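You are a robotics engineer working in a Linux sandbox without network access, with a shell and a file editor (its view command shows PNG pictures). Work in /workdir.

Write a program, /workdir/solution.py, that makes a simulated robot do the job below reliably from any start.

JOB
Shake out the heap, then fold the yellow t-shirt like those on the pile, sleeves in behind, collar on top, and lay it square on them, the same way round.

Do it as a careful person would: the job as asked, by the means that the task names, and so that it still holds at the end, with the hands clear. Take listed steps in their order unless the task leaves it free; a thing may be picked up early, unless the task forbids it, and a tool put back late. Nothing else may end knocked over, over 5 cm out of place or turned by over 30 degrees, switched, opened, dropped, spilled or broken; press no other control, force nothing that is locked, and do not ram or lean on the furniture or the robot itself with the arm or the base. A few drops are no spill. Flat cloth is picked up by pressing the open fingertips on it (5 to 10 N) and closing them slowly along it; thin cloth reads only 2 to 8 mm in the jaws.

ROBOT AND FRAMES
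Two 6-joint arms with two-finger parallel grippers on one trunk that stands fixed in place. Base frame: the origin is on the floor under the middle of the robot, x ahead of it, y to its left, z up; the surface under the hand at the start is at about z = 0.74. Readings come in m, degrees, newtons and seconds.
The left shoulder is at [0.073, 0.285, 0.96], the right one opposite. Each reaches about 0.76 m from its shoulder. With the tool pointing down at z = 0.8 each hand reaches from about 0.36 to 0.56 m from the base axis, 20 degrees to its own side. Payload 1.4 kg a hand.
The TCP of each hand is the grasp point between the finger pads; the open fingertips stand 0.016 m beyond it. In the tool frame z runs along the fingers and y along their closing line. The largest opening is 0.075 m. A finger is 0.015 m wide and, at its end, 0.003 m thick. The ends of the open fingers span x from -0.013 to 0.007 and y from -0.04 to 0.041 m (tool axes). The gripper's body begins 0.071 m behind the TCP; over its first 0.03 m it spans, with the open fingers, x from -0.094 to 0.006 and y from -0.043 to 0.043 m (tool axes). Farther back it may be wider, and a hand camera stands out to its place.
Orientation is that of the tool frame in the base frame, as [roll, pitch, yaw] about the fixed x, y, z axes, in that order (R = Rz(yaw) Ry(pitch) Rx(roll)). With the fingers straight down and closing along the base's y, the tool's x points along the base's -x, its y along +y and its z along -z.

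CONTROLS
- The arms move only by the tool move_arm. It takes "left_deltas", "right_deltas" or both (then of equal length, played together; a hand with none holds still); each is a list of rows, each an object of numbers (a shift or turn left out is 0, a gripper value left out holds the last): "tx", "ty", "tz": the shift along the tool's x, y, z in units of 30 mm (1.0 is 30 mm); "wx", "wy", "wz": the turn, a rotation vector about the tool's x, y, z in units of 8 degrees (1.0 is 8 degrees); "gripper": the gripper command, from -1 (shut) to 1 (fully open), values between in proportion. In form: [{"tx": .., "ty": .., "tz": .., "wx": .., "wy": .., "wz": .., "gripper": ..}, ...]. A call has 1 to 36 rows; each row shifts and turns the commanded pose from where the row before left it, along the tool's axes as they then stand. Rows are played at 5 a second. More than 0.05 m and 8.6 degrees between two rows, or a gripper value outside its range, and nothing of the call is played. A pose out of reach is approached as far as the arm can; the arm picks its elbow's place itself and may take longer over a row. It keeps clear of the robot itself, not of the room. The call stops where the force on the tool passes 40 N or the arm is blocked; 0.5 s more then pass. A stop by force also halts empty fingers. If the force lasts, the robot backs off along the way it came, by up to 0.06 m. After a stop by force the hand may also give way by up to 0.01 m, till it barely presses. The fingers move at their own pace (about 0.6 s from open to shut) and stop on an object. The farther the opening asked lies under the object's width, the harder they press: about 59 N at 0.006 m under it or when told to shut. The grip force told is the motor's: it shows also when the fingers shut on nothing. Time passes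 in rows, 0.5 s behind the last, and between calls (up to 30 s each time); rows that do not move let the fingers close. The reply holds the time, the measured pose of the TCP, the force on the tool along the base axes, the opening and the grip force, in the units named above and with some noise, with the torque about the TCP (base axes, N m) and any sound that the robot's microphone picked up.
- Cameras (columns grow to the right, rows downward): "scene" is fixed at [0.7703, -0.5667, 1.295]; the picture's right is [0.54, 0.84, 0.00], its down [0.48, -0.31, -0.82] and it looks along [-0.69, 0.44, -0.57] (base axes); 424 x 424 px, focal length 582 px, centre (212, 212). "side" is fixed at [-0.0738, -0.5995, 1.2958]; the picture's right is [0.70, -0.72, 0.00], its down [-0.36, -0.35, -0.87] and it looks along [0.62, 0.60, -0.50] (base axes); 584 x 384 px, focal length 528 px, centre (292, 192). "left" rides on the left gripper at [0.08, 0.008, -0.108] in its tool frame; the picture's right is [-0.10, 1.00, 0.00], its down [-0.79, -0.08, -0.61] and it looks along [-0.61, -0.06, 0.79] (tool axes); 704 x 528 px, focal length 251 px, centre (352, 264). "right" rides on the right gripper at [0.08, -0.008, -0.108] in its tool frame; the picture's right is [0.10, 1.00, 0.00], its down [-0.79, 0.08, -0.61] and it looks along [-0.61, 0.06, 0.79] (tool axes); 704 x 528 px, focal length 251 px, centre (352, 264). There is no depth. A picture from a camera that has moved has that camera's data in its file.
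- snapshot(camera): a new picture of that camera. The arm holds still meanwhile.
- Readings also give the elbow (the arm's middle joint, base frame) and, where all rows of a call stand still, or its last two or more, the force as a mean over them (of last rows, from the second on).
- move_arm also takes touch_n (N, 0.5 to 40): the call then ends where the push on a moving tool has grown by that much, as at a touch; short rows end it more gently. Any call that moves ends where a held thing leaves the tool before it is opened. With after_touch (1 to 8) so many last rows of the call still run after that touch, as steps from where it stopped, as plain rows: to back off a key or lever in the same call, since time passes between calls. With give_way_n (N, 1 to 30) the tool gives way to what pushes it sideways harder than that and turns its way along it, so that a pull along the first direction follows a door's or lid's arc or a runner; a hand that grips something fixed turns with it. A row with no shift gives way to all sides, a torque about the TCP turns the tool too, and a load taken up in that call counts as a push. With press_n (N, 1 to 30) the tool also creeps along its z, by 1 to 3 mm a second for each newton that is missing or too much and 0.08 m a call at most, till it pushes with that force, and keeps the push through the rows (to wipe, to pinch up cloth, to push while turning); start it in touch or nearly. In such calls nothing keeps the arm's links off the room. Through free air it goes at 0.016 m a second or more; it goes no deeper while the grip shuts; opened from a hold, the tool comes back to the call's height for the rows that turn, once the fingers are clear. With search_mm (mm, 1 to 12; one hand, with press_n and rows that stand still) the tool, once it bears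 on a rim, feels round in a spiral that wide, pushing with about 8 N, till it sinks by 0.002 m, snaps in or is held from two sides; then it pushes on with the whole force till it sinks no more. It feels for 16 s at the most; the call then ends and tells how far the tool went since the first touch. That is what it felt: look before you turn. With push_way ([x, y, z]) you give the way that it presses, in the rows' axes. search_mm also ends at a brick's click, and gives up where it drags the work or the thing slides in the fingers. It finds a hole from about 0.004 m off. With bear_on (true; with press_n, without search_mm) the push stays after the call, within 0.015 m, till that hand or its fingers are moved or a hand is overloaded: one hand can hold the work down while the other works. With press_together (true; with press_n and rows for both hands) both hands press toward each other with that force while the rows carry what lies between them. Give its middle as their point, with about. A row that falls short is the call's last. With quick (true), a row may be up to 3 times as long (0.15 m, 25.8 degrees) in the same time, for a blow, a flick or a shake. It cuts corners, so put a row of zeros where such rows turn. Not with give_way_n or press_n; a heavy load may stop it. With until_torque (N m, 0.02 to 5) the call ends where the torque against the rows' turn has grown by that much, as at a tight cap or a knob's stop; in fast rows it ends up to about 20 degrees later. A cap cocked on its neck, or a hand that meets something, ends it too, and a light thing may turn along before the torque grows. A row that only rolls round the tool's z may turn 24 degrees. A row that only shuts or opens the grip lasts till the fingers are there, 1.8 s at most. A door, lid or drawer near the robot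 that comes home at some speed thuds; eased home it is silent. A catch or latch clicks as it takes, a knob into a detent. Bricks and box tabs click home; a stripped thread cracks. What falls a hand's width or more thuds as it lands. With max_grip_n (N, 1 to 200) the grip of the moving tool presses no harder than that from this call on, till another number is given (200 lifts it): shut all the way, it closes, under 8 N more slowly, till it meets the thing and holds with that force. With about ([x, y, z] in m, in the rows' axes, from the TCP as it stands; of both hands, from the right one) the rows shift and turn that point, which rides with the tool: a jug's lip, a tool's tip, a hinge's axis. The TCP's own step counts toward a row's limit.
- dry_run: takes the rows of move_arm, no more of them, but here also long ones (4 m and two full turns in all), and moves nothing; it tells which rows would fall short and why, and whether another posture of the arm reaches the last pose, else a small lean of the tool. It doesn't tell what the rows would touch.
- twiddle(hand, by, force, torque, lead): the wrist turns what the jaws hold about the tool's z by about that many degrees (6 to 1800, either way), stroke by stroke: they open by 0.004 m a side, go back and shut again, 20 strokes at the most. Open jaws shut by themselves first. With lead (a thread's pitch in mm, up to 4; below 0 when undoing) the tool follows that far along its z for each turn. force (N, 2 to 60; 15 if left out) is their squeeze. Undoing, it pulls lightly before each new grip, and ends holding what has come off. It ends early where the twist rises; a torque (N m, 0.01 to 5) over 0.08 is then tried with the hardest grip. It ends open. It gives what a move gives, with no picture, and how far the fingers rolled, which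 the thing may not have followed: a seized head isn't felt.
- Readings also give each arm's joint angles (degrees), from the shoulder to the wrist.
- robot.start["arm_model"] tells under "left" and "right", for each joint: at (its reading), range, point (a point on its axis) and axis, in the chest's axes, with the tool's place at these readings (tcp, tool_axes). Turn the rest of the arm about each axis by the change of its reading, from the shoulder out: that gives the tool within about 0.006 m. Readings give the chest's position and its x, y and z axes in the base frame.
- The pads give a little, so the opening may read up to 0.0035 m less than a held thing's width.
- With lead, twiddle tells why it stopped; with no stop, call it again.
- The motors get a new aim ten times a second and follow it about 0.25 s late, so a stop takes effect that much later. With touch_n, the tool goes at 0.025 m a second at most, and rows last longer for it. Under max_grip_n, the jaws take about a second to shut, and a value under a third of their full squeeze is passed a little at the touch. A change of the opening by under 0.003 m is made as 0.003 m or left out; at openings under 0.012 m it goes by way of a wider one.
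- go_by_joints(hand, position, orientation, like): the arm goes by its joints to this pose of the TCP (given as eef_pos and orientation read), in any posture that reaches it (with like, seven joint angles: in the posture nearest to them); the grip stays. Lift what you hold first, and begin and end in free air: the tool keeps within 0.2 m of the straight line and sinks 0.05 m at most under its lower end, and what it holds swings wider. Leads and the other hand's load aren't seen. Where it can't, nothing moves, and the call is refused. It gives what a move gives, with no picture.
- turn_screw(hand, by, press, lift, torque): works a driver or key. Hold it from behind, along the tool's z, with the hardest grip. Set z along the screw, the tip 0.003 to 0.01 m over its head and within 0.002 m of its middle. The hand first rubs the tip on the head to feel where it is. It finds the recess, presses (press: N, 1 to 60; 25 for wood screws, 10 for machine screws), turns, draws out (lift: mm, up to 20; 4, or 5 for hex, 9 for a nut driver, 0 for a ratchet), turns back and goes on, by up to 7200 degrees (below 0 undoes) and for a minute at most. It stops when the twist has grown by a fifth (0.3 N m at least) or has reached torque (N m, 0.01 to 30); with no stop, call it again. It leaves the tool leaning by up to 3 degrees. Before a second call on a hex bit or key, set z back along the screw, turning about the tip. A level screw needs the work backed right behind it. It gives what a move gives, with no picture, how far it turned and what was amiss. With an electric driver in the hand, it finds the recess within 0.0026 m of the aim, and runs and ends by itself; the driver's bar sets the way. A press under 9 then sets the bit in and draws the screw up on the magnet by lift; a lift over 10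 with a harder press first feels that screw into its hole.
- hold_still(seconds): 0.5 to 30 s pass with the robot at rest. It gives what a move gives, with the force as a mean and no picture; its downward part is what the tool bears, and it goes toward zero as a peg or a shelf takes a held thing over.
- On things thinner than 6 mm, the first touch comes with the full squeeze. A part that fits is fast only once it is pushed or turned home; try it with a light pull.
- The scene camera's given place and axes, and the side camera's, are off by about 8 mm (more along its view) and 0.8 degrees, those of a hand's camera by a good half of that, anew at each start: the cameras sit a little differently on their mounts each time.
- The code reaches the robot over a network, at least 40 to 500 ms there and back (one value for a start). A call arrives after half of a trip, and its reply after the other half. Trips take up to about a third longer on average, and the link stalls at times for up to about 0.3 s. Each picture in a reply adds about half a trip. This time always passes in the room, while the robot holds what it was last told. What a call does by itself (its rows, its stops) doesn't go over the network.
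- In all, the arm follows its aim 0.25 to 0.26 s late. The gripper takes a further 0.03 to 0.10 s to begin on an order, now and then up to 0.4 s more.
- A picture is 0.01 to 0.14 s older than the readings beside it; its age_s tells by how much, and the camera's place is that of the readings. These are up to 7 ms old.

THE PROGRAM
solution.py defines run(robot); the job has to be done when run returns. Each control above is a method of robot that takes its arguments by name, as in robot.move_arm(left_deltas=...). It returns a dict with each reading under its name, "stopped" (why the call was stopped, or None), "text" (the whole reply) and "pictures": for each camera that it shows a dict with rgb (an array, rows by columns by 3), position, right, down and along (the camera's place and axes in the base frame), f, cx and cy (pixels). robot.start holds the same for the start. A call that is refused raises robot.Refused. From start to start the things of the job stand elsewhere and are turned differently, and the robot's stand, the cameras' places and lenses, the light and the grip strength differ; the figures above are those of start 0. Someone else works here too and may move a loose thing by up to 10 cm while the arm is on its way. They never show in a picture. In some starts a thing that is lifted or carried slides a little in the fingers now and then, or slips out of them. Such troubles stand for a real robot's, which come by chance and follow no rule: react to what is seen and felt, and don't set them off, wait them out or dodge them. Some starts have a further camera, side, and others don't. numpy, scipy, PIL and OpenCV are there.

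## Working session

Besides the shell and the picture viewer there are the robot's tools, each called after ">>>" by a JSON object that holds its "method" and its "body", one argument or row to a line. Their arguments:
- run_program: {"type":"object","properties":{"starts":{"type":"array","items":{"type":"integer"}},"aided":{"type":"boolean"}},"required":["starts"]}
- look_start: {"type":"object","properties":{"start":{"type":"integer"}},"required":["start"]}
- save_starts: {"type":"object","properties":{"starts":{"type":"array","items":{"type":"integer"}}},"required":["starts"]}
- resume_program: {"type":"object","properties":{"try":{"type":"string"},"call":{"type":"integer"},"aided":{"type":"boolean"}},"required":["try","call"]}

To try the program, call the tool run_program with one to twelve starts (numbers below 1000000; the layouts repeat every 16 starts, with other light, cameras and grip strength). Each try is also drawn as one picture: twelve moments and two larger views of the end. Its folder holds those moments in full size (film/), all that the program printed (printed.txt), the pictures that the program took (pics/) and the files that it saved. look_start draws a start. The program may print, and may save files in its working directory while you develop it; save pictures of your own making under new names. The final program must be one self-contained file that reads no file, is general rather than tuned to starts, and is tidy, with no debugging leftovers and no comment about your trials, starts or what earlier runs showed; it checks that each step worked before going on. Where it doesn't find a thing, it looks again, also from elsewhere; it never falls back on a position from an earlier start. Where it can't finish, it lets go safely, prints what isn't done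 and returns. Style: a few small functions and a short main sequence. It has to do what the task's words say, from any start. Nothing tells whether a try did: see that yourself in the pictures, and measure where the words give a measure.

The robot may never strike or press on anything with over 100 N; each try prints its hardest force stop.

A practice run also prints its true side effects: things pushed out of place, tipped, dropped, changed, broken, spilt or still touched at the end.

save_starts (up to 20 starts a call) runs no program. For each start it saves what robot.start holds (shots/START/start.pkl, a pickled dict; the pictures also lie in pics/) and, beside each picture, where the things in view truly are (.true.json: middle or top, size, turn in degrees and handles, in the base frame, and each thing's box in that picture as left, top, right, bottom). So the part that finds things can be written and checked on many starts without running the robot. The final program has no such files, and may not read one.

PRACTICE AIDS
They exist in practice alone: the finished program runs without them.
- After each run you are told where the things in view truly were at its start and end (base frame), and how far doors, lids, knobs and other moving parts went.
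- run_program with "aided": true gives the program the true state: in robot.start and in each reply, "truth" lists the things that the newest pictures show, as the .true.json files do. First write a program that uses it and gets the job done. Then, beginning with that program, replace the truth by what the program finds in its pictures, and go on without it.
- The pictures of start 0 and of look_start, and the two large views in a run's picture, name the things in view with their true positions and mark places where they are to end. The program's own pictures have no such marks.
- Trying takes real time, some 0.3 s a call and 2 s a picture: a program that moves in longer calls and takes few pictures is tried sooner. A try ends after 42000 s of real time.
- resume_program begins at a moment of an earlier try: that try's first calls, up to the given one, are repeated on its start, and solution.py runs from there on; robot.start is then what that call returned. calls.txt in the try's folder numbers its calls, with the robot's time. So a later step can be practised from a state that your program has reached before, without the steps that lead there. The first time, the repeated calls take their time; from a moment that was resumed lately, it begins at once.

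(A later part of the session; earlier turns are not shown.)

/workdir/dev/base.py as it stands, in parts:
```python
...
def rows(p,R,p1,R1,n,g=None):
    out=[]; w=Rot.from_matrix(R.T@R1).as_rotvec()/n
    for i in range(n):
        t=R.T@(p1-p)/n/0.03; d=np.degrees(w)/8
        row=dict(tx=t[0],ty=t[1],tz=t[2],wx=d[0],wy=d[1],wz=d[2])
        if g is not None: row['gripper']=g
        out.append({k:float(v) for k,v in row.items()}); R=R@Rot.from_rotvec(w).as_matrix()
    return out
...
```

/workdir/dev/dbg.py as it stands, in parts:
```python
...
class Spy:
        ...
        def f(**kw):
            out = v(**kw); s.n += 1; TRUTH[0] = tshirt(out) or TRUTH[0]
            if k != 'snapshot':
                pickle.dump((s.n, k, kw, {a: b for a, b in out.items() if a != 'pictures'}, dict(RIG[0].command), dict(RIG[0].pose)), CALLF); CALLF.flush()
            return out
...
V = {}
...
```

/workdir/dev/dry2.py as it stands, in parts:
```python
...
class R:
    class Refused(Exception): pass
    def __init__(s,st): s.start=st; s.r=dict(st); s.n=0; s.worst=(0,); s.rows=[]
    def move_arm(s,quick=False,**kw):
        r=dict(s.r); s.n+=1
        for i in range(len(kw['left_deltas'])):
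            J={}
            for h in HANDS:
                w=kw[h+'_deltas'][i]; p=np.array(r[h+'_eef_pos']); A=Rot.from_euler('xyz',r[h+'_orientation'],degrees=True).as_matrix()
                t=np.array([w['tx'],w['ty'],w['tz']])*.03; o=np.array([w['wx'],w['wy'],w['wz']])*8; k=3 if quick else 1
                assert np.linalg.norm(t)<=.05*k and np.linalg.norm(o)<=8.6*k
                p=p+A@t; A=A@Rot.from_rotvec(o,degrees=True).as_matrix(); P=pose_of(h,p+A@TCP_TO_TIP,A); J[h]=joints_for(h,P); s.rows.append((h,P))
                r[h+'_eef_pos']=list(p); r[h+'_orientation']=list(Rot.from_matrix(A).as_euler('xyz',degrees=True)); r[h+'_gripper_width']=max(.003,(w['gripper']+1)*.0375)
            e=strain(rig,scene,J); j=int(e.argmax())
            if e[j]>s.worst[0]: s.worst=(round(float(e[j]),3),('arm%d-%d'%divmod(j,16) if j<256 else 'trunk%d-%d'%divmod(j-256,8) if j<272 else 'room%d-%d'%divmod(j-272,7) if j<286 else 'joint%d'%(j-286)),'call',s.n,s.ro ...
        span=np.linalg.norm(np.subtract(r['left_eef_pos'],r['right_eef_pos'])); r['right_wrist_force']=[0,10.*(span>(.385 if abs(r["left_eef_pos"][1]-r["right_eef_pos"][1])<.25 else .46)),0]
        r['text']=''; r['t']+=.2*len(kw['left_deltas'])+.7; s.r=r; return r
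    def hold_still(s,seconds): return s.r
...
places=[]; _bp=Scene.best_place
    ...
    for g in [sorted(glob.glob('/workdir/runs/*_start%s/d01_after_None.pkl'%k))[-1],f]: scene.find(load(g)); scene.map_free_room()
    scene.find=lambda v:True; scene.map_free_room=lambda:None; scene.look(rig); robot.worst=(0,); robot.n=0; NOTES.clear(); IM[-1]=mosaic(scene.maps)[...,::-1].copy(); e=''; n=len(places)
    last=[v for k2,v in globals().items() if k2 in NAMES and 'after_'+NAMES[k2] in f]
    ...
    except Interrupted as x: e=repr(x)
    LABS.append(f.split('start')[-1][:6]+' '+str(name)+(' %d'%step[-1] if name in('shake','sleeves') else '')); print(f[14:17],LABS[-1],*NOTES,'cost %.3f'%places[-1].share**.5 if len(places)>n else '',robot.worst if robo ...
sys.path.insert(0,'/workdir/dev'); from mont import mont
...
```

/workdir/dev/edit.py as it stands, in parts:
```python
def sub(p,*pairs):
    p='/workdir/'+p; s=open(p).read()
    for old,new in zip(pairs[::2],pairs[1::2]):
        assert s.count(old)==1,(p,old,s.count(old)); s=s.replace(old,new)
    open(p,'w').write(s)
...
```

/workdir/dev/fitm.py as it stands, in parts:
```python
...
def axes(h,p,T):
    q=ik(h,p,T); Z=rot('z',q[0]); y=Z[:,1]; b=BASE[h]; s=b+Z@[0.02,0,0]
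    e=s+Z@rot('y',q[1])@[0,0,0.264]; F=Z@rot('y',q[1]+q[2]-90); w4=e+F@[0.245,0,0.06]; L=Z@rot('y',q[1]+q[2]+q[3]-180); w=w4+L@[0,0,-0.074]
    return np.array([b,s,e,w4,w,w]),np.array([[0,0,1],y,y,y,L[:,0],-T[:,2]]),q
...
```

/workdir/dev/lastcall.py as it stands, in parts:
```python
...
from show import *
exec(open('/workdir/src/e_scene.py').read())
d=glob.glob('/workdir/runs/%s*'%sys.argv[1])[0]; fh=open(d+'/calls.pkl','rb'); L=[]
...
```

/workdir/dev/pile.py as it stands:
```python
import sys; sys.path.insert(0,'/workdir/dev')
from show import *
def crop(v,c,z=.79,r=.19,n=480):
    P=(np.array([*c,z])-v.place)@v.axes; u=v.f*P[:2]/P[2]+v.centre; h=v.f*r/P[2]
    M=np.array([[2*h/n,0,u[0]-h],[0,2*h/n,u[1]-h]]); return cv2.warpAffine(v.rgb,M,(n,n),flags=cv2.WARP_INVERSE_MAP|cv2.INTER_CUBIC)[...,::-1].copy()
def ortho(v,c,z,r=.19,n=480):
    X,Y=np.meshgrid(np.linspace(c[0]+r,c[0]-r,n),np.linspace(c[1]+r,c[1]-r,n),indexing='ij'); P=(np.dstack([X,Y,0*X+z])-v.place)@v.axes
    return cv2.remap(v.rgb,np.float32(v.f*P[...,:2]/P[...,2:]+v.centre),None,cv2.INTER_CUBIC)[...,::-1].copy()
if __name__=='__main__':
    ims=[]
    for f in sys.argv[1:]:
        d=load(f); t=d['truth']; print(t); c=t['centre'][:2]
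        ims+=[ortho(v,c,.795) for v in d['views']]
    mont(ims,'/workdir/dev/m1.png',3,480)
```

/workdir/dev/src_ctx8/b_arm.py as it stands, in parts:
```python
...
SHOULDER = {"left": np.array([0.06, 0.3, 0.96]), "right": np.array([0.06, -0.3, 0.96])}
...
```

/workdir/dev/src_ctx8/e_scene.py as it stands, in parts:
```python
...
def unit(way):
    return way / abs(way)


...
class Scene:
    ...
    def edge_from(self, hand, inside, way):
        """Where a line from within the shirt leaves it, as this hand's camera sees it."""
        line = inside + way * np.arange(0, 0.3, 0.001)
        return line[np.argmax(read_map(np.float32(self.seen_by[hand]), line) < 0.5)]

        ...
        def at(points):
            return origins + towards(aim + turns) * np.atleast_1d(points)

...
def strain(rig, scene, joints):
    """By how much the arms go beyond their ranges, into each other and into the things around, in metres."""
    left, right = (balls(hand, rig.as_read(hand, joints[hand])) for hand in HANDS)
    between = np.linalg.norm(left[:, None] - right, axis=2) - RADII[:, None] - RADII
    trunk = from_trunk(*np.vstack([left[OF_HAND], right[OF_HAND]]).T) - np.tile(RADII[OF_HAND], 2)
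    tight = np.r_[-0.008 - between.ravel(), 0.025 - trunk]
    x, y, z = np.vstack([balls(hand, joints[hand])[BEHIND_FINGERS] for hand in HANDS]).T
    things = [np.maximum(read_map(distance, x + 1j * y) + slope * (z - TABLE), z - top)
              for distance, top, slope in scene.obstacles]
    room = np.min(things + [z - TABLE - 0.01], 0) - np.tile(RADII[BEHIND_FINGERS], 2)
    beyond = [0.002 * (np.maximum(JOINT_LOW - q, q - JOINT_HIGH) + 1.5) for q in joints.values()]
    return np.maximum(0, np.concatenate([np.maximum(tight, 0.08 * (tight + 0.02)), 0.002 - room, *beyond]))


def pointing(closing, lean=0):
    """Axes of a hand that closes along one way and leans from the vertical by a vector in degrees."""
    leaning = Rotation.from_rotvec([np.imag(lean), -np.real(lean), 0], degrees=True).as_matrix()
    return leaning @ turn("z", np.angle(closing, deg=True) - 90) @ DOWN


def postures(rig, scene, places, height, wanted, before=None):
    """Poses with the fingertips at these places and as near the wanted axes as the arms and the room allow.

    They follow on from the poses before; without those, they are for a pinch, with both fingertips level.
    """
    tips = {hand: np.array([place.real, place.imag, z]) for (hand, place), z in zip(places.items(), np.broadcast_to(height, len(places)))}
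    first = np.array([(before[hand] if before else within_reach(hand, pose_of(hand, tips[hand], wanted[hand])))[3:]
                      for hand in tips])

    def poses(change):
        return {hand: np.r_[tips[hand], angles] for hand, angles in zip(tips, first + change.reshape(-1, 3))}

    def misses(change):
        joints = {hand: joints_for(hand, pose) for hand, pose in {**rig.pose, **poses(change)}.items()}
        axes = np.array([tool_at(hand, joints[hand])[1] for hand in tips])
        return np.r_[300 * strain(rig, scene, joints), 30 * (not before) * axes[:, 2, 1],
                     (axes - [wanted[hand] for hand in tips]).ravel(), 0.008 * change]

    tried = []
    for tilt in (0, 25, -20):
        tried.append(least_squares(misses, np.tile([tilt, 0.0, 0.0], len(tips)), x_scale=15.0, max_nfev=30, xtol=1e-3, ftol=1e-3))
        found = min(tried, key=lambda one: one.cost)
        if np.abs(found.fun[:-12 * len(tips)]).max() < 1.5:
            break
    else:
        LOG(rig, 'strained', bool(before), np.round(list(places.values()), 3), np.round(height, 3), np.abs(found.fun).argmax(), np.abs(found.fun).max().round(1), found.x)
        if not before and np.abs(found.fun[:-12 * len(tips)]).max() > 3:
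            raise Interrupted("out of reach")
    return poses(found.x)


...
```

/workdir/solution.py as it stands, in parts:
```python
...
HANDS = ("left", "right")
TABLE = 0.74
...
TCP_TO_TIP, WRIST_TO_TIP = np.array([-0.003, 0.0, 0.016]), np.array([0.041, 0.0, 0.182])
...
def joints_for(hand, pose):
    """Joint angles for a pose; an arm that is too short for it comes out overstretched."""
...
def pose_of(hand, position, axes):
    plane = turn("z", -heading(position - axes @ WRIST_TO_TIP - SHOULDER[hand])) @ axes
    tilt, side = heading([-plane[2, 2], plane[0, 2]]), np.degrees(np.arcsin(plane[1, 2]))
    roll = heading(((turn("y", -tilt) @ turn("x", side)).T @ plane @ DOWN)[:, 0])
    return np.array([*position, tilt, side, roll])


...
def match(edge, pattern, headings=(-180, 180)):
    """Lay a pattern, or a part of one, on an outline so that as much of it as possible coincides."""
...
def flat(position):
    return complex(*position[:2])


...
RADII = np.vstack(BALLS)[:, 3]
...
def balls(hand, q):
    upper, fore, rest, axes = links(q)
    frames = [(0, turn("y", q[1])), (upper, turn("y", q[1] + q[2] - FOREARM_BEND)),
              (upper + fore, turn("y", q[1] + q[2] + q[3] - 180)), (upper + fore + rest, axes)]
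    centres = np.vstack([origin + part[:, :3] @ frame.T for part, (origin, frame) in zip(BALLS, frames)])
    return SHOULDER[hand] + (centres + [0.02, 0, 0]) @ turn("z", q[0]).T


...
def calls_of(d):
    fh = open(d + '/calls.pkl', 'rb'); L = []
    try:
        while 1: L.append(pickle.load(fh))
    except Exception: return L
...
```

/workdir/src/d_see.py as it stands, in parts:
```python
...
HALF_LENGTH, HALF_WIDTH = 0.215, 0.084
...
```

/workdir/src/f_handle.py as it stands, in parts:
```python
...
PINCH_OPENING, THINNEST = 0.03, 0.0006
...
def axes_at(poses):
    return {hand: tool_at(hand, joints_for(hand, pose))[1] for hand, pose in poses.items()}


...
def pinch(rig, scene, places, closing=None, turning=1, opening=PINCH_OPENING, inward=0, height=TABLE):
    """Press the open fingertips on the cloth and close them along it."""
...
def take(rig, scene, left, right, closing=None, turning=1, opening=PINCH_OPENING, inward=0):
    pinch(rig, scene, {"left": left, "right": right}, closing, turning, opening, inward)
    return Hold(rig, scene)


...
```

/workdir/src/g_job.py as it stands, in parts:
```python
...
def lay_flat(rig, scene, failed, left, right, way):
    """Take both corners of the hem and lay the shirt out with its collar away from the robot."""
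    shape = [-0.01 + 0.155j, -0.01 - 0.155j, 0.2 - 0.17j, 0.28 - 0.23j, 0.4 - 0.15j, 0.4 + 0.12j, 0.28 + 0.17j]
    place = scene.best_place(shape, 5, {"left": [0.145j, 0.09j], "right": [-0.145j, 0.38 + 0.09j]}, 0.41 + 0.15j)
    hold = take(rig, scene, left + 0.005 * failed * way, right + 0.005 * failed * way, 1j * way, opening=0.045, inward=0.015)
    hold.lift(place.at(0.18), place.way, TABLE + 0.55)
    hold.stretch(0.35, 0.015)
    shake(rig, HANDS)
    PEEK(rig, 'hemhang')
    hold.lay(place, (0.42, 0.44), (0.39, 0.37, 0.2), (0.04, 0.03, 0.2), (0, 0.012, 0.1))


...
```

>>> {"method": "resume_program", "body": {
  "try": "040_start35",
  "call": 109,
  "aided": true
}}

```text
start 35: the program ran to its end; ended at 323 s after 13 calls; force stops 0; side effects: none; picture: runs/041_start35/film.png
truly, at the start (base frame, m): yellow t-shirt middle [0.384, -0.311, 0.772], its own corners (two of the hem, then the upper outer ends) [[0.38, -0.232, 0.741], [0.388, -0.304, 0.741], [0.286, -0.36, 0.741], [0.461, -0.256, 0.741]], the middle of its top edge [0.362, -0.395, 0.745], 20% lying open; folded pink t-shirt middle [0.329, 0.084, 0.771], turned -102.0 degrees; folded blue t-shirt middle [0.339, 0.083, 0.75], turned -104.0 degrees; mini blender base middle [0.589, -0.553, 0.782], turned -90.0 degrees
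truly, at the end (base frame, m): yellow t-shirt middle [0.321, 0.091, 0.797], its own corners (two of the hem, then the upper outer ends) [[0.405, 0.128, 0.783], [0.394, 0.022, 0.789], [0.355, 0.102, 0.79], [0.401, 0.082, 0.789]], the middle of its top edge [0.426, 0.042, 0.783], 28% lying open; folded pink t-shirt middle [0.329, 0.084, 0.771], turned -102.0 degrees; folded blue t-shirt middle [0.339, 0.083, 0.75], turned -104.0 degrees
```

>>> {"method": "resume_program", "body": {
  "try": "040_start35",
  "call": 109,
  "aided": true
}}

```text
start 35: the program ran to its end; ended at 333 s after 13 calls; force stops 0; side effects: none; picture: runs/042_start35/film.png
truly, at the start (base frame, m): yellow t-shirt middle [0.384, -0.311, 0.772], its own corners (two of the hem, then the upper outer ends) [[0.38, -0.232, 0.741], [0.388, -0.304, 0.741], [0.286, -0.36, 0.741], [0.461, -0.256, 0.741]], the middle of its top edge [0.362, -0.395, 0.745], 20% lying open; folded pink t-shirt middle [0.329, 0.084, 0.771], turned -102.0 degrees; folded blue t-shirt middle [0.339, 0.083, 0.75], turned -104.0 degrees; mini blender base middle [0.589, -0.553, 0.782], turned -90.0 degrees
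truly, at the end (base frame, m): yellow t-shirt middle [0.312, 0.091, 0.797], its own corners (two of the hem, then the upper outer ends) [[0.418, 0.111, 0.792], [0.396, 0.047, 0.8], [0.349, 0.12, 0.799], [0.368, 0.04, 0.81]], the middle of its top edge [0.417, 0.058, 0.792], 26% lying open; folded pink t-shirt middle [0.329, 0.084, 0.771], turned -102.0 degrees; folded blue t-shirt middle [0.339, 0.083, 0.75], turned -104.0 degrees
```

```bash
cd /workdir; python3 dev/tri.py 040_start35 041 042 '-k=sides|pile' -c=4 -w=400; grep -hE "where|pile stray" runs/04[12]*/log.txt | cut -c1-200; python3 dev/lean.py 041 042
```

```text
040 35 d07 sides 3.6/3.9 len 429 way-10 (634,-261) [(82,-74),(79,-85),(82,-78)]
040 35 d08 pile 6.3/7.5 [(103,-104),(100,-93),(91,-88)] ends -217 9 W209 fill0.84 hemz [0.784,0.793] top 0.83
041 35 d01 pile 5.1/6.9 [(105,-89),(100,-88),(93,-84)] ends -218 6 W195 fill0.88 hemz [0.783,0.789] top 0.831
042 35 d01 pile 6.9/6.6 [(93,-93),(89,-90),(85,-86)] ends -229 2 W186 fill0.86 hemz [0.792,0.8] top 0.821
 300.0  1277 where halfhang span 114 dz 1 neck (52,-43,-164) own (-26,65,-179) (3,-17,-186) (-14,36,-106) (25,0,-156)
 322.7  1366 pile stray 0.020 uncovered 0.0000 neck 0.075 (0.008-0.016j)
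 308.4   366 where halfhang span 106 dz -5 neck (24,-9,-177) own (-26,40,-187) (-16,-10,-178) (-6,41,-107) (22,-35,-112)
 331.9   497 pile stray 0.015 uncovered 0.0000 neck 0.077 (-0.016-0.004j)
041_start35 d01  way -10 sp124 l(in 28 fw  8 tw 17) r(in -1 fw  0 tw-32) | way -12 sp128 l(in 34 fw  8 tw 18) r(in 17 fw  9 tw-32) | way -12 sp128 l(in 36 fw 11 tw 17) r(in  4 fw -1 tw-38)
042_start35 d01  way -10 sp104 l(in 33 fw  2 tw  4) r(in 24 fw  0 tw  1) | way -12 sp108 l(in 39 fw  6 tw  7) r(in 30 fw  0 tw  1) | way -12 sp108 l(in 39 fw 10 tw  6) r(in 23 fw-10 tw  3)
```

View /workdir/dev/m1.png

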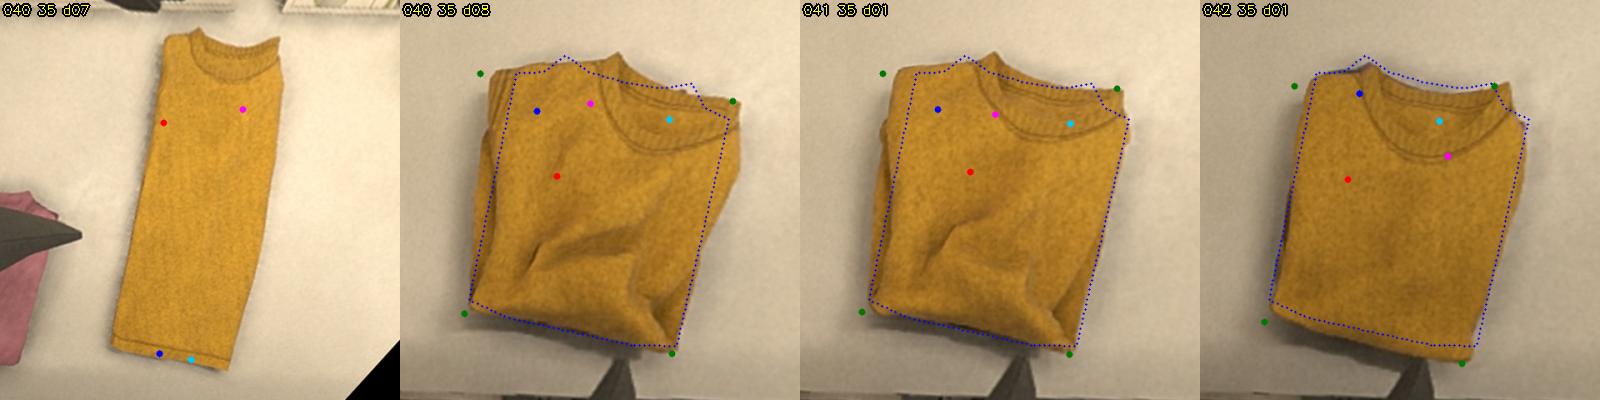

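```bash
cd /workdir && ls runs | tail -3 && sed -n '/^def pressing/,/^def check_hold/p;/^def take(/,/^def back_off/p' src/f_handle.py && sed -n '/^def fold_sides/,/^def take_off/p' src/g_job.py && cat runs/042_start35/calls.txt | cut -c1-60 && grep -c strained runs/042_start35/log.txt; grep -E "pressed|strained" runs/042_start35/log.txt | cut -c1-220
```

```text
040_start39
041_start35
042_start35
def pressing(rig, hand):
    """The pose at which a hand that touches presses with about 6 N; an arm gives the more, the farther it reaches."""
    pose = rig.pose[hand]
    out = flat(pose) - flat(SHOULDER[hand])
    deeper = np.clip(max(0.009, V.get('press', 0.08) * abs(out) ** 2) - (rig.true_tool(hand)[0][2] - pose[2]), 0, 0.025)
    return pose - deeper * np.array([0.35 * unit(out).real, 0.35 * unit(out).imag, 1, 0, 0, 0])


def pinch(rig, scene, places, closing=None, turning=1, opening=PINCH_OPENING, inward=0, height=TABLE):
    """Press the open fingertips on the cloth and close them along it."""
    wanted = {}
    for hand, place in places.items():
        natural = 1j * unit(place - flat(SHOULDER[hand]))
        way = closing or natural
        wanted[hand] = pointing(way * np.sign((way * np.sqrt(turning + 0j) / natural).real))
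    middle = np.mean(list(places.values()))
    closest = {hand: place + (inward and 1.5 * inward * unit(middle - place)) for hand, place in places.items()}
    poses = nearer(raised(postures(rig, scene, closest, height - 0.012, wanted), 0.012), -1.5 * inward)
    top, *way_down = way_up(rig, scene, poses, (0.012, 0.04, 0.08, 0.12))[::-1]
    rig.move(*travel(rig, scene, top, opening), *way_down, {**raised(poses, -0.009), "rows": 2})
    LOG(rig, 'pressed', {h: (round((rig.true_tool(h)[0][2] - rig.pose[h][2]) * 1e3, 1), rig.reading[h + '_wrist_force'][2], poses[h].round(3).tolist()) for h in places})
    pressed = {hand: pressing(rig, hand) for hand in places}

    def closed_to(width):
        return {**raised(nearer(pressed, inward * (1 - width / opening)), 0.05 * width), **openings(places, width), "rows": 2}

    rig.move(*map(closed_to, np.linspace(opening, 0.013, round(opening / 0.01))), {**closed_to(0), "rows": 1}, {"rows": 2},
             nearer(poses, inward))
    LOG(rig, 'shut', [(h, rig.width(h)) for h in places])
    check_hold(rig, places, 0.0012)


def check_hold(rig, hands, thinnest=THINNEST):
def take(rig, scene, left, right, closing=None, turning=1, opening=PINCH_OPENING, inward=0):
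    pinch(rig, scene, {"left": left, "right": right}, closing, turning, opening, inward)
    return Hold(rig, scene)


def back_off(rig, scene):
def fold_sides(rig, scene, failed, shirt):
    """Lift the shirt by its left fold line and drape it right and back left, so that both sides go under."""
    left, right = (scene.edge_from("left", shirt.at(-0.32), side * shirt.way) for side in (1j, -1j))
    hem = scene.edge_from("left", left + (right - left) / 4, -shirt.way) + (np.arange(V.get('hi', 0.02), 0.08, 0.002) + 0.02 * failed) * shirt.way
    hem = hem[scene.awkward("left", hem).argmin()]
    shoulder = scene.edge_from("right", shirt.at(-0.12 + 1j * V.get('su', 0.086)), shirt.way) - (0.012 + 0.005 * failed) * shirt.way
    place = scene.best_place([-0.03 + 0.09j, -0.03 - 0.09j, 0.4 - 0.09j, 0.4 + 0.09j], -10,
                             {"left": [0.09j, 0.18 + 0.09j], "right": [0.36 + 0.09j, 0.18 - 0.09j]}, -0.1j)
    hold = take(rig, scene, hem, shoulder, 1j * shirt.way, place.way / shirt.way, V.get('ao', 0.045))
    hold.lift(place.at(0.18 + 0.066j), 1j * place.way, TABLE + 0.37)
    hold.stretch(hold.span + V.get('as', 0.035), 0.012)

    def over(across, height, lean=0, speed=0.15):
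        near, far = place.at(0.18 + np.array([-0.5, 0.5]) * hold.span + 1j * across)
        return hold.steps((near + far) / 2, 1j * unit(far - near), TABLE + height, lean, speed)

    half = np.array(V.get('half', [0.08, 0.083]))
    PEEK(rig, 'sidehang')
    hold.move(*over(0.15 - half, 0.15 + 2 * half, 0, 0.08), *over(-0.02 - half, 2 * half))
    hold.move(*over(0.02 - half, 2 * half - 0.005, 0, 0.1), *over(half - 0.03, 0.04, -30), *over(half, 0.012, -35, 0.06))
    let_go(rig, scene, HANDS)


def fold_onto_pile(rig, scene, failed, strip):
    """Lift the strip by its middle and lay it on the pile doubled, the collar's half on top."""
    pile, inset, opening = scene.pile, V.get('inset', 0.02) + 0.005 * failed, V.get('open', 0.073)
    left, right = (scene.edge_from(hand, strip.at(-HALF_LENGTH), side * strip.way) - inset * side * strip.way
                   for hand, side in zip(HANDS, (1j, -1j)))
    hold = take(rig, scene, left, right, strip.way, pile.way / strip.way, opening)
    hold.span += V.get('more', 0.004)
    hold.lean_in(V.get('in', 6))
    length = HALF_LENGTH + 0.022 - opening / 2
    hold.lift(hold.middle, hold.way, PILE_TOP + length + 0.04)
    hold.move(*hold.steps(pile.at(0.01), pile.way, PILE_TOP + length + 0.03, 0, 0.15))
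    rig.wait(1.0)
    WHERE(rig, 'halfhang')
    if V.get('try'): TRYHANG(rig, hold)
    hold.move(*hold.steps(pile.at(0.01), pile.way, PILE_TOP + length + 0.005, 0, 0.06),
              *hold.steps(pile.at(0.025 - length), pile.way, PILE_TOP + 0.04, 15, 0.13),
              *hold.steps(pile.at(0.005 - length), pile.way, PILE_TOP + 0.018, 15, 0.06))
    let_go(rig, scene, HANDS)


def take_off_pile(rig, scene, failed, cloth):
1 0.2 s snapshot
2 0.8 s snapshot
3 4.0 s move_arm
4 4.4 s snapshot
5 4.9 s snapshot
6 7.7 s move_arm
7 8.1 s snapshot
8 8.6 s snapshot
9 10.4 s move_arm
10 10.8 s snapshot
11 11.3 s snapshot
12 13.9 s move_arm
13 14.3 s snapshot
14 14.8 s snapshot
15 18.6 s move_arm
16 18.9 s snapshot
17 19.4 s snapshot
18 21.5 s move_arm
19 21.8 s snapshot
20 22.3 s snapshot
21 26.4 s move_arm
22 26.8 s snapshot
23 27.3 s snapshot
24 32.7 s move_arm
25 33.0 s snapshot
26 33.5 s snapshot
27 41.0 s move_arm
28 41.3 s snapshot
29 45.1 s move_arm
30 51.0 s move_arm
31 54.1 s move_arm
32 57.2 s move_arm
33 60.3 s move_arm
34 64.0 s move_arm
35 64.4 s snapshot
36 67.6 s move_arm
37 70.8 s move_arm
38 73.3 s move_arm
39 75.6 s move_arm
40 78.4 s move_arm
41 83.1 s move_arm
42 83.4 s snapshot
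43 86.2 s move_arm
44 89.6 s move_arm
45 93.4 s move_arm
46 94.5 s move_arm
47 95.9 s move_arm
48 97.2 s move_arm
49 98.3 s move_arm
50 99.4 s move_arm
51 100.9 s move_arm
52 104.2 s move_arm
53 106.6 s move_arm
54 111.4 s move_arm
55 113.9 s move_arm
56 119.4 s move_arm
57 119.8 s snapshot
58 120.3 s snapshot
59 127.8 s move_arm
60 128.1 s snapshot
61 134.7 s move_arm
62 138.2 s move_arm
63 143.3 s move_arm
64 144.4 s move_arm
65 145.4 s move_arm
66 146.5 s move_arm
67 147.8 s move_arm
68 148.9 s move_arm
69 150.0 s move_arm
70 153.4 s move_arm
71 156.0 s move_arm
72 160.4 s move_arm
73 163.0 s move_arm
74 167.8 s move_arm
75 168.1 s snapshot
76 168.7 s snapshot
77 176.1 s move_arm
78 176.4 s snapshot
79 184.0 s move_arm
80 186.6 s move_arm
81 192.2 s move_arm
82 193.3 s move_arm
83 194.4 s move_arm
84 195.5 s move_arm
85 196.6 s move_arm
86 197.8 s move_arm
87 201.2 s move_arm
88 204.1 s move_arm
89 209.9 s move_arm
90 212.4 s move_arm
91 218.2 s move_arm
92 218.6 s snapshot
93 219.1 s snapshot
94 226.5 s move_arm
95 226.9 s snapshot
96 234.8 s move_arm
97 239.0 s move_arm
98 242.5 s move_arm
99 243.7 s move_arm
100 244.8 s move_arm
101 245.8 s move_arm
102 247.1 s move_arm
103 251.1 s move_arm
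104 255.3 s move_arm
105 257.9 s move_arm
106 263.9 s move_arm
107 264.3 s snapshot
108 264.8 s snapshot
109 272.2 s move_arm
110 283.2 s move_arm
111 300.5 s move_arm
112 303.2 s move_arm
113 306.6 s move_arm
114 308.4 s hold_still
115 308.8 s snapshot
116 313.5 s move_arm
117 316.1 s move_arm
118 323.6 s move_arm
119 323.9 s snapshot
120 324.4 s snapshot
121 331.9 s move_arm
122 332.2 s snapshot
0
 283.2    24 pressed {'left': ((21.2), 3.2, [0.432, -0.172, 0.74, 23.4, -24.718, -44.085]), 'right': ((13.1), 5.6, [0.413, -0.274, 0.74, 3.486, 24.262, 81.574])}
```

```bash
cd /workdir && sed -n 110,117p runs/041_start35/calls.txt; python3 - <<'E'
import sys,os,glob,re,pickle; os.chdir('/tmp/dry')
exec(compile(open('/workdir/solution.py').read(),'s','exec'))
for r in ('041','042'):
  C=calls_of('/workdir/runs/%s_start35'%r)
  for c in C[:3]:
    print(r,c[0],len(c[2]['left_deltas']),c[3]['t'],[l for l in c[3]['text'].splitlines() if not re.match('(left|right)_|chest|t:',l)])
    for h in HANDS:
        A=Rotation.from_euler('xyz',c[3][h+'_orientation'],degrees=True).as_matrix(); pos=c[3][h+'_eef_pos']+A@TCP_TO_TIP
        print('   ',h,(1e3*(pos-c[4][h][0])).round(0),joints_for(h,pose_of(h,pos,A))-joints_for(h,pose_of(h,*c[4][h])),c[3][h+'_wrist_force'],c[3][h+'_wrist_torque'])
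  P=C[0][5]; B={h:balls(h,joints_for(h,P[h])) for h in HANDS}; D=np.linalg.norm(B['left'][:,None]-B['right'],axis=2)-RADII[:,None]-RADII
  print([(divmod(int(i),16),round(D.flat[i],3)) for i in D.argsort(None)[:4]], (B['left'][8:,2]-RADII[8:]-TABLE).round(3))
E
ls runs/042_start35/film
```

```text
110 282.6 s move_arm
111 291.9 s move_arm
112 294.6 s move_arm
113 298.2 s move_arm
114 300.0 s hold_still
115 300.4 s snapshot
116 305.1 s move_arm
117 307.7 s move_arm
041 1 30 282.6 ["left joints allow a turn about the tool's z of: [80.0, -150.0]", "right joints allow a turn about the tool's z of: [160.0, -80.0]"]
    left [ 6. -6. 18.] [ 0.319 -1.763  0.031 -0.425 -0.889 -0.041] [-0.7, 0.5, 3.2] [-0.03, 0.13, -0.02]
    right [3. 1. 9.] [-0.114 -1.05  -0.838  1.472  0.45  -0.229] [1.1, 0.9, 4.6] [0.1, 0.15, -0.02]
041 2 18 291.9 ["left joints allow a turn about the tool's z of: [80.0, -150.0]", "right joints allow a turn about the tool's z of: [160.0, -80.0]"]
    left [  4. -11.  13.] [-0.013 -1.536  1.194 -2.691 -1.443  0.323] [-1.7, -1.4, 0.9] [-0.08, 0.07, 0.05]
    right [1. 1. 1.] [-0.17   0.117 -0.527  0.416  0.514 -0.376] [0.0, 1.6, 2.0] [0.05, -0.04, 0.02]
041 3 8 294.6 ["left joints allow a turn about the tool's z of: [90.0, -140.0]", "right joints allow a turn about the tool's z of: [160.0, -80.0]"]
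    left [-5. -6. -5.] [-0.596  0.185  0.992 -1.114 -0.642 -0.036] [-1.9, 0.0, -1.5] [-0.04, -0.01, -0.05]
    right [ 2.  6. -5.] [-0.122  0.455  0.588 -0.898  2.03  -0.035] [-0.6, 1.1, -0.8] [0.05, 0.0, 0.05]
[((11, 11), np.float64(-0.011)), ((12, 11), np.float64(-0.002)), ((7, 6), np.float64(0.003)), ((7, 13), np.float64(0.008))] [-0.015  0.034  0.034  0.074  0.075  0.124  0.047  0.08 ]
042 1 34 283.2 ["left joints allow a turn about the tool's z of: [70.0, -20.0]", "right joints allow a turn about the tool's z of: [210.0, -30.0]"]
    left [ 4. -6. 21.] [ 0.193 -1.893 -0.209  0.116 -1.059  0.041] [-1.3, 0.8, 3.2] [-0.01, 0.1, -0.03]
    right [ 2. -1. 13.] [-0.451 -2.177 -0.135  1.563  0.468 -0.369] [-0.7, 0.2, 5.6] [-0.03, 0.18, 0.01]
042 2 18 300.5 ["left joints allow a turn about the tool's z of: [70.0, -20.0]", "right joints allow a turn about the tool's z of: [210.0, -30.0]"]
    left [ 5. -8. 12.] [ 0.08  -1.397  0.883 -2.03  -1.105 -0.296] [-2.9, 0.6, 1.9] [-0.03, -0.01, 0.04]
    right [9. 1. 5.] [-0.249 -0.387 -0.447 -0.889  0.814 -0.155] [0.9, 0.8, 2.2] [-0.01, -0.03, -0.06]
042 3 7 303.2 ["left joints allow a turn about the tool's z of: [80.0, -70.0]", "right joints allow a turn about the tool's z of: [210.0, -30.0]"]
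    left [-3. -2. -8.] [-0.332  0.516  0.428 -0.081 -0.119 -0.637] [-1.2, 0.1, -0.9] [0.0, -0.02, -0.04]
    right [-1.  1. -4.] [0.041 0.614 0.145 0.189 0.138 0.145] [1.9, 0.1, 0.7] [-0.01, 0.0, 0.0]
[((12, 11), np.float64(-0.004)), ((11, 12), np.float64(-0.001)), ((12, 12), np.float64(0.014)), ((11, 11), np.float64(0.02))] [-0.016  0.031  0.031  0.076  0.076  0.121  0.037  0.074]
00_265s.png
01_265s.png
02_283s.png
03_283s.png
04_283s.png
05_301s.png
06_301s.png
07_324s.png
08_324s.png
09_324s.png
10_333s.png
11_333s.png
```

View /workdir/runs/042_start35/film.png

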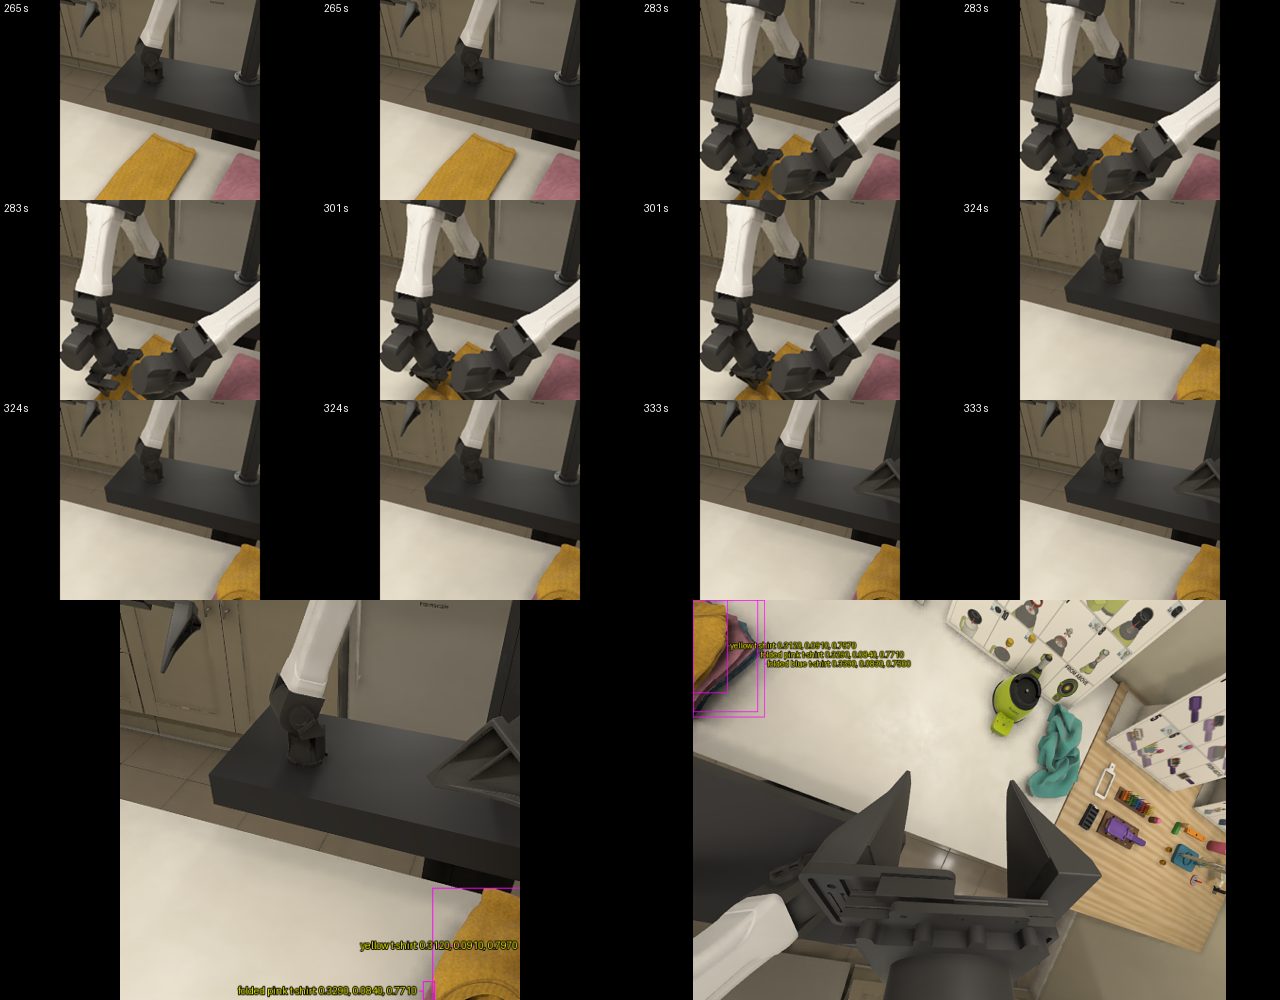

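```bash
cd /workdir && python3 - <<'E'
import sys,os,glob,re,pickle; os.chdir('/tmp/dry')
exec(compile(open('/workdir/solution.py').read(),'s','exec'))
R=[]
for d in sorted(glob.glob('/workdir/runs/04[012]*')+glob.glob('/workdir/runs/03[789]*')+glob.glob('/workdir/runs/02[6789]*')):
  C=calls_of(d)
  for p,c in zip(C,C[1:]):
    if c[1]!='move_arm' or p[1]!='move_arm': continue
    if min(p[3][h+'_gripper_width'] for h in HANDS)>.04 and c[2]['left_deltas'][-1]['gripper']==-1==c[2]['right_deltas'][-1]['gripper']:
        B={h:balls(h,joints_for(h,pose_of(h,*c[4][h]))) for h in HANDS}; D=np.linalg.norm(B['left'][:,None]-B['right'],axis=2)-RADII[:,None]-RADII
        R.append((len(c[2]['left_deltas']),round(c[3]['t']-p[3]['t'],1),int(1e3*D.min()),'%d-%d'%divmod(int(D.argmin()),16),d[15:17]+d[-2:]))
for n in sorted({r[0] for r in R}): print(n,*['%s/%s/%s/%s'%r[1:] for r in sorted(R) if r[0]==n])
E
```

```text
9 1.5/-34/7-7/4033 2.3/46/7-7/4033 2.4/77/7-6/4030 2.4/85/7-6/4037 2.4/91/7-6/3726 2.4/105/7-6/4033 2.5/12/3-6/4029 2.5/81/7-4/4036 2.5/82/7-6/4032 2.5/87/7-6/4031 2.5/91/7-13/4038 2.5/93/7-13/4038 2.6/66/7-6/4028 2.6/75/7-6/4034 2.6/105/7-6/4035 3.3/1/6-3/4038 3.3/3/6-3/4038 3.3/38/6-4/4031 3.4/4/6-3/3726 3.5/-3/6-2/4036 4.2/3/6-3/4035 4.3/5/6-2/4037 8.6/4/6-2/4030 12.9/2/6-3/4032
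15 4.9/4/12-11/4038 5.0/4/12-11/2722 5.0/5/12-11/2822 5.2/1/12-14/3926 5.2/4/12-11/2922 5.3/-3/12-11/2622 5.4/1/12-14/3726 5.4/4/12-11/4038 5.6/1/12-14/3826 5.9/0/12-11/4031 12.8/4/11-12/4036 17.0/-9/11-11/4035 18.1/-8/12-11/4030 35.0/7/11-14/4037 38.5/5/12-14/4032
18 9.3/-9/11-11/4135 17.3/2/12-11/4235
```

```bash
cd /workdir && python3 - <<'E'
exec(open('dev/edit.py').read())
sub('src/f_handle.py','''def pinch(rig, scene, places, closing=None, turning=1, opening=PINCH_OPENING, inward=0, height=TABLE):
    """Press the open fingertips on the cloth and close them along it."""
    wanted = {}
    for hand, place in places.items():
        natural = 1j * unit(place - flat(SHOULDER[hand]))
        way = closing or natural
        wanted[hand] = pointing(way * np.sign((way * np.sqrt(turning + 0j) / natural).real))
    middle = np.mean(list(places.values()))
    closest = {hand: place + (inward and 1.5 * inward * unit(middle - place)) for hand, place in places.items()}
''','''def pinch(rig, scene, places, closing=None, turning=1, opening=PINCH_OPENING, inward=0, lean=0, height=TABLE):
    """Press the open fingertips on the cloth and close them along it; two hands may lean and slide toward each other."""
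    wanted, closest, middle = {}, {}, np.mean(list(places.values()))
    for hand, place in places.items():
        natural, to_other = 1j * unit(place - flat(SHOULDER[hand])), unit(middle - place + 1e-9)
        way = closing or natural
        wanted[hand] = pointing(way * np.sign((way * np.sqrt(turning + 0j) / natural).real), lean * to_other)
        closest[hand] = place + 1.5 * inward * to_other
''','''def take(rig, scene, left, right, closing=None, turning=1, opening=PINCH_OPENING, inward=0):
    pinch(rig, scene, {"left": left, "right": right}, closing, turning, opening, inward)
''','''def take(rig, scene, left, right, **manner):
    pinch(rig, scene, {"left": left, "right": right}, **manner)
''')
sub('src/g_job.py',"1j * way, opening=0.045, inward=0.015)","closing=1j * way, opening=0.045, inward=0.015)",
"1j * shirt.way, place.way / shirt.way, V.get('ao', 0.045))","closing=1j * shirt.way, turning=place.way / shirt.way, opening=0.045)",
'''    pile, inset, opening = scene.pile, V.get('inset', 0.02) + 0.005 * failed, V.get('open', 0.073)
    left, right = (scene.edge_from(hand, strip.at(-HALF_LENGTH), side * strip.way) - inset * side * strip.way
                   for hand, side in zip(HANDS, (1j, -1j)))
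    hold = take(rig, scene, left, right, strip.way, pile.way / strip.way, opening)
''','''    pile, opening = scene.pile, 0.073
    left, right = (scene.edge_from(hand, strip.at(-HALF_LENGTH), side * strip.way) for hand, side in zip(HANDS, (1j, -1j)))
    middle, aside = (left + right) / 2, 1j * strip.way * (max(abs(left - right) / 2 - V.get('inset', 0.03), 0.053) + 0.005 * failed)
    hold = take(rig, scene, middle + aside, middle - aside, closing=strip.way, turning=pile.way / strip.way, opening=opening, lean=V.get('lean', 32))
''')
sub('src/e_scene.py','''        return np.r_[300 * strain(rig, scene, joints), 30 * (not before) * axes[:, 2, 1],
                     (axes - [wanted[hand] for hand in tips]).ravel(), 0.008 * change]
''','''        twist = axes[:, 0, 1] * ideal[:, 1, 1] - axes[:, 1, 1] * ideal[:, 0, 1]
        return np.r_[300 * strain(rig, scene, joints), 30 * (not before) * axes[:, 2, 1], (axes - ideal).ravel(), 3 * twist, 0.008 * change]
''','''                      for hand in tips])

    def poses''','''                      for hand in tips])
    ideal = np.array([wanted[hand] for hand in tips])

    def poses''','''        if np.abs(found.fun[:-12 * len(tips)]).max() < 1.5:''','''        if np.abs(found.fun[:-13 * len(tips)]).max() < 1.5:''','''np.abs(found.fun[:-12 * len(tips)]).max() > 3''','''np.abs(found.fun[:-13 * len(tips)]).max() > 3''',
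'tight = np.r_[-0.008 - between.ravel(), 0.025 - trunk]','tight = np.r_[-between.ravel(), 0.025 - trunk]')
sub('dev/dry2.py',"            e=strain(rig,scene,J); j=int(e.argmax())\n","""            e=strain(rig,scene,J); e[272:286]*=min(p[2] for _,p in s.rows[-2:])>.735; j=int(e.argmax())
            D=np.linalg.norm(balls('left',J['left'])[:,None]-balls('right',J['right']),axis=2)-RADII[:,None]-RADII; s.gap=min(s.gap,(int(1e3*D.min()),'%d-%d'%divmod(int(D.argmin()),16),s.n))
""","robot.worst=(0,); robot.n=0;","robot.worst=(0,); robot.gap=(999,); robot.leans=[]; robot.n=0;","s.worst=(0,); s.rows=[]","s.worst=(0,); s.rows=[]; s.gap=(999,); s.leans=[]",
"        r['text']='';","""        P=dict(s.rows[-2:]); w=unit(flat(P['left'])-flat(P['right']))/1j; ax=axes_at(P)
        if r['left_gripper_width']<.01: s.leans.append(' '.join('%s(%d,%d,%d)'%(h[0],k*np.degrees(np.arcsin((flat(ax[h][:,2])/w).imag)),np.degrees(np.arcsin((flat(ax[h][:,2])/w).real)),(np.angle(flat(ax[h][:,1])/w,deg=1)+90)%180-90) for h,k in zip(HANDS,(-1,1))))
        r['text']='';""","print(f[14:17],LABS[-1],*NOTES,","print(f[14:17],LABS[-1],*(NOTES if '-l' not in sys.argv else [robot.gap]+[robot.leans[i]+' |' for i in (0,-2,-1) if robot.leans]),")
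E
./mk.sh exp10; export OMP_NUM_THREADS=1 OPENBLAS_NUM_THREADS=1; python3 dev/dry2.py -l runs/04[0]*/d*after_sides.pkl runs/037*/d*after_sides.pkl > /tmp/a.txt 2>&1 & python3 dev/dry2.py -l runs/040_start3[0-8]/d*after_flat.pkl > /tmp/b.txt 2>&1; wait; cut -c1-230 /tmp/a.txt /tmp/b.txt
```

```text
040 30/d07 pile (18, '12-11', 1) l(30,2,3) r(34,0,0) | l(37,8,3) r(40,-1,0) | l(35,14,7) r(38,1,0) |   
040 31/d08 pile (19, '11-11', 5) l(33,0,0) r(33,0,0) | l(39,4,0) r(39,0,0) | l(42,3,3) r(21,-18,-2) |   
040 32/d07 pile (32, '12-14', 1) l(30,2,4) r(20,0,0) | l(36,0,3) r(25,33,-5) | l(35,13,7) r(26,15,-3) |   
040 35/d07 pile (19, '11-11', 6) l(36,0,0) r(33,0,0) | l(41,5,1) r(39,0,0) | l(41,13,6) r(25,-6,-1) |   
040 36/d10 pile (18, '12-11', 1) l(30,0,0) r(35,0,0) | l(36,8,1) r(41,0,0) | l(36,14,5) r(26,-4,-1) |   
040 37/d07 pile (29, '12-14', 1) l(32,0,0) r(20,0,0) | l(38,5,0) r(33,-3,8) | l(37,14,5) r(49,18,18) |   
040 38/d07 pile (24, '12-11', 1) l(34,1,0) r(32,0,0) | l(39,5,1) r(38,0,0) | l(39,13,5) r(36,1,-2) |   
040 38/d15 pile (25, '12-11', 1) l(30,0,0) r(32,0,0) | l(36,5,0) r(38,0,0) | l(35,13,4) r(36,1,-2) |   
037 26/d07 pile (19, '7-14', 5) l(36,1,0) r(20,0,0) | l(41,1,1) r(29,27,-4) | l(16,0,3) r(26,16,-4) |   
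040 30/d06 sides (4, '7-2', 7) l(-16,-11,30) r(-26,0,0) | l(-11,-36,31) r(-27,11,0) | l(-3,-16,34) r(-33,-16,0) | cost 0.001  
040 31/d07 sides (2, '7-3', 7) l(-18,-5,13) r(-29,1,3) | l(-19,-46,13) r(-31,6,3) | l(-21,-25,15) r(-33,5,3) | cost 0.005  
040 32/d06 sides (-1, '6-4', 2) l(-18,-4,12) r(-28,0,1) | l(-6,-35,15) r(-30,8,1) | l(-13,-31,15) r(-35,-14,2) | cost 0.002  
040 33/d12 sleeves 1 (192, '7-6', 3) l(1,3,60) r(0,8,-87) | l(27,24,59) r(-8,46,-89) | l(0,18,62) r(0,18,-87) | cost 0.011  
040 33/d15 sleeves 1 (180, '7-6', 1) l(5,7,51) r(0,6,83) | l(27,24,50) r(-10,44,82) | l(0,18,53) r(0,18,83) | cost 0.010  
040 34/d06 sides (5, '7-3', 7) l(-16,-9,25) r(-21,0,-1) | l(-14,-45,25) r(-26,11,-1) | l(-4,-16,28) r(-31,-11,-2) | cost 0.003  
040 35/d06 sides (-3, '6-4', 2) l(-17,-3,9) r(-30,2,4) | l(-7,-37,12) r(-30,11,4) | l(-16,-29,12) r(-33,-16,5) | cost 0.001  
040 36/d09 shake 1 (999,)   
040 37/d06 sides (1, '7-3', 7) l(-17,-6,18) r(-30,0,0) | l(-17,-58,18) r(-29,6,0) | l(-19,-26,21) r(-37,2,0) | cost 0.011 (0.013, 'trunk0-6', 'call', 2, [0.22, -0.17, 0.72, -4.54, -18.79, 73.67], [0.58, -0.21, 0.71, 29.75, -7.74, 
040 38/d06 sides (-5, '6-3', 2) l(-14,-3,9) r(-30,2,3) | l(-5,-37,12) r(-29,8,4) | l(-15,-30,12) r(-32,-16,4) | cost 0.001 (0.007, 'arm6-3', 'call', 2, [0.25, -0.14, 0.74, -3.29, -14.13, 72.7], [0.61, -0.09, 0.75, 29.75, -4.99, -9
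040 38/d14 sides (-4, '6-3', 3) l(-19,-3,8) r(-26,1,2) | l(-6,-37,11) r(-30,8,3) | l(-15,-29,11) r(-32,-16,3) | cost 0.001  
```

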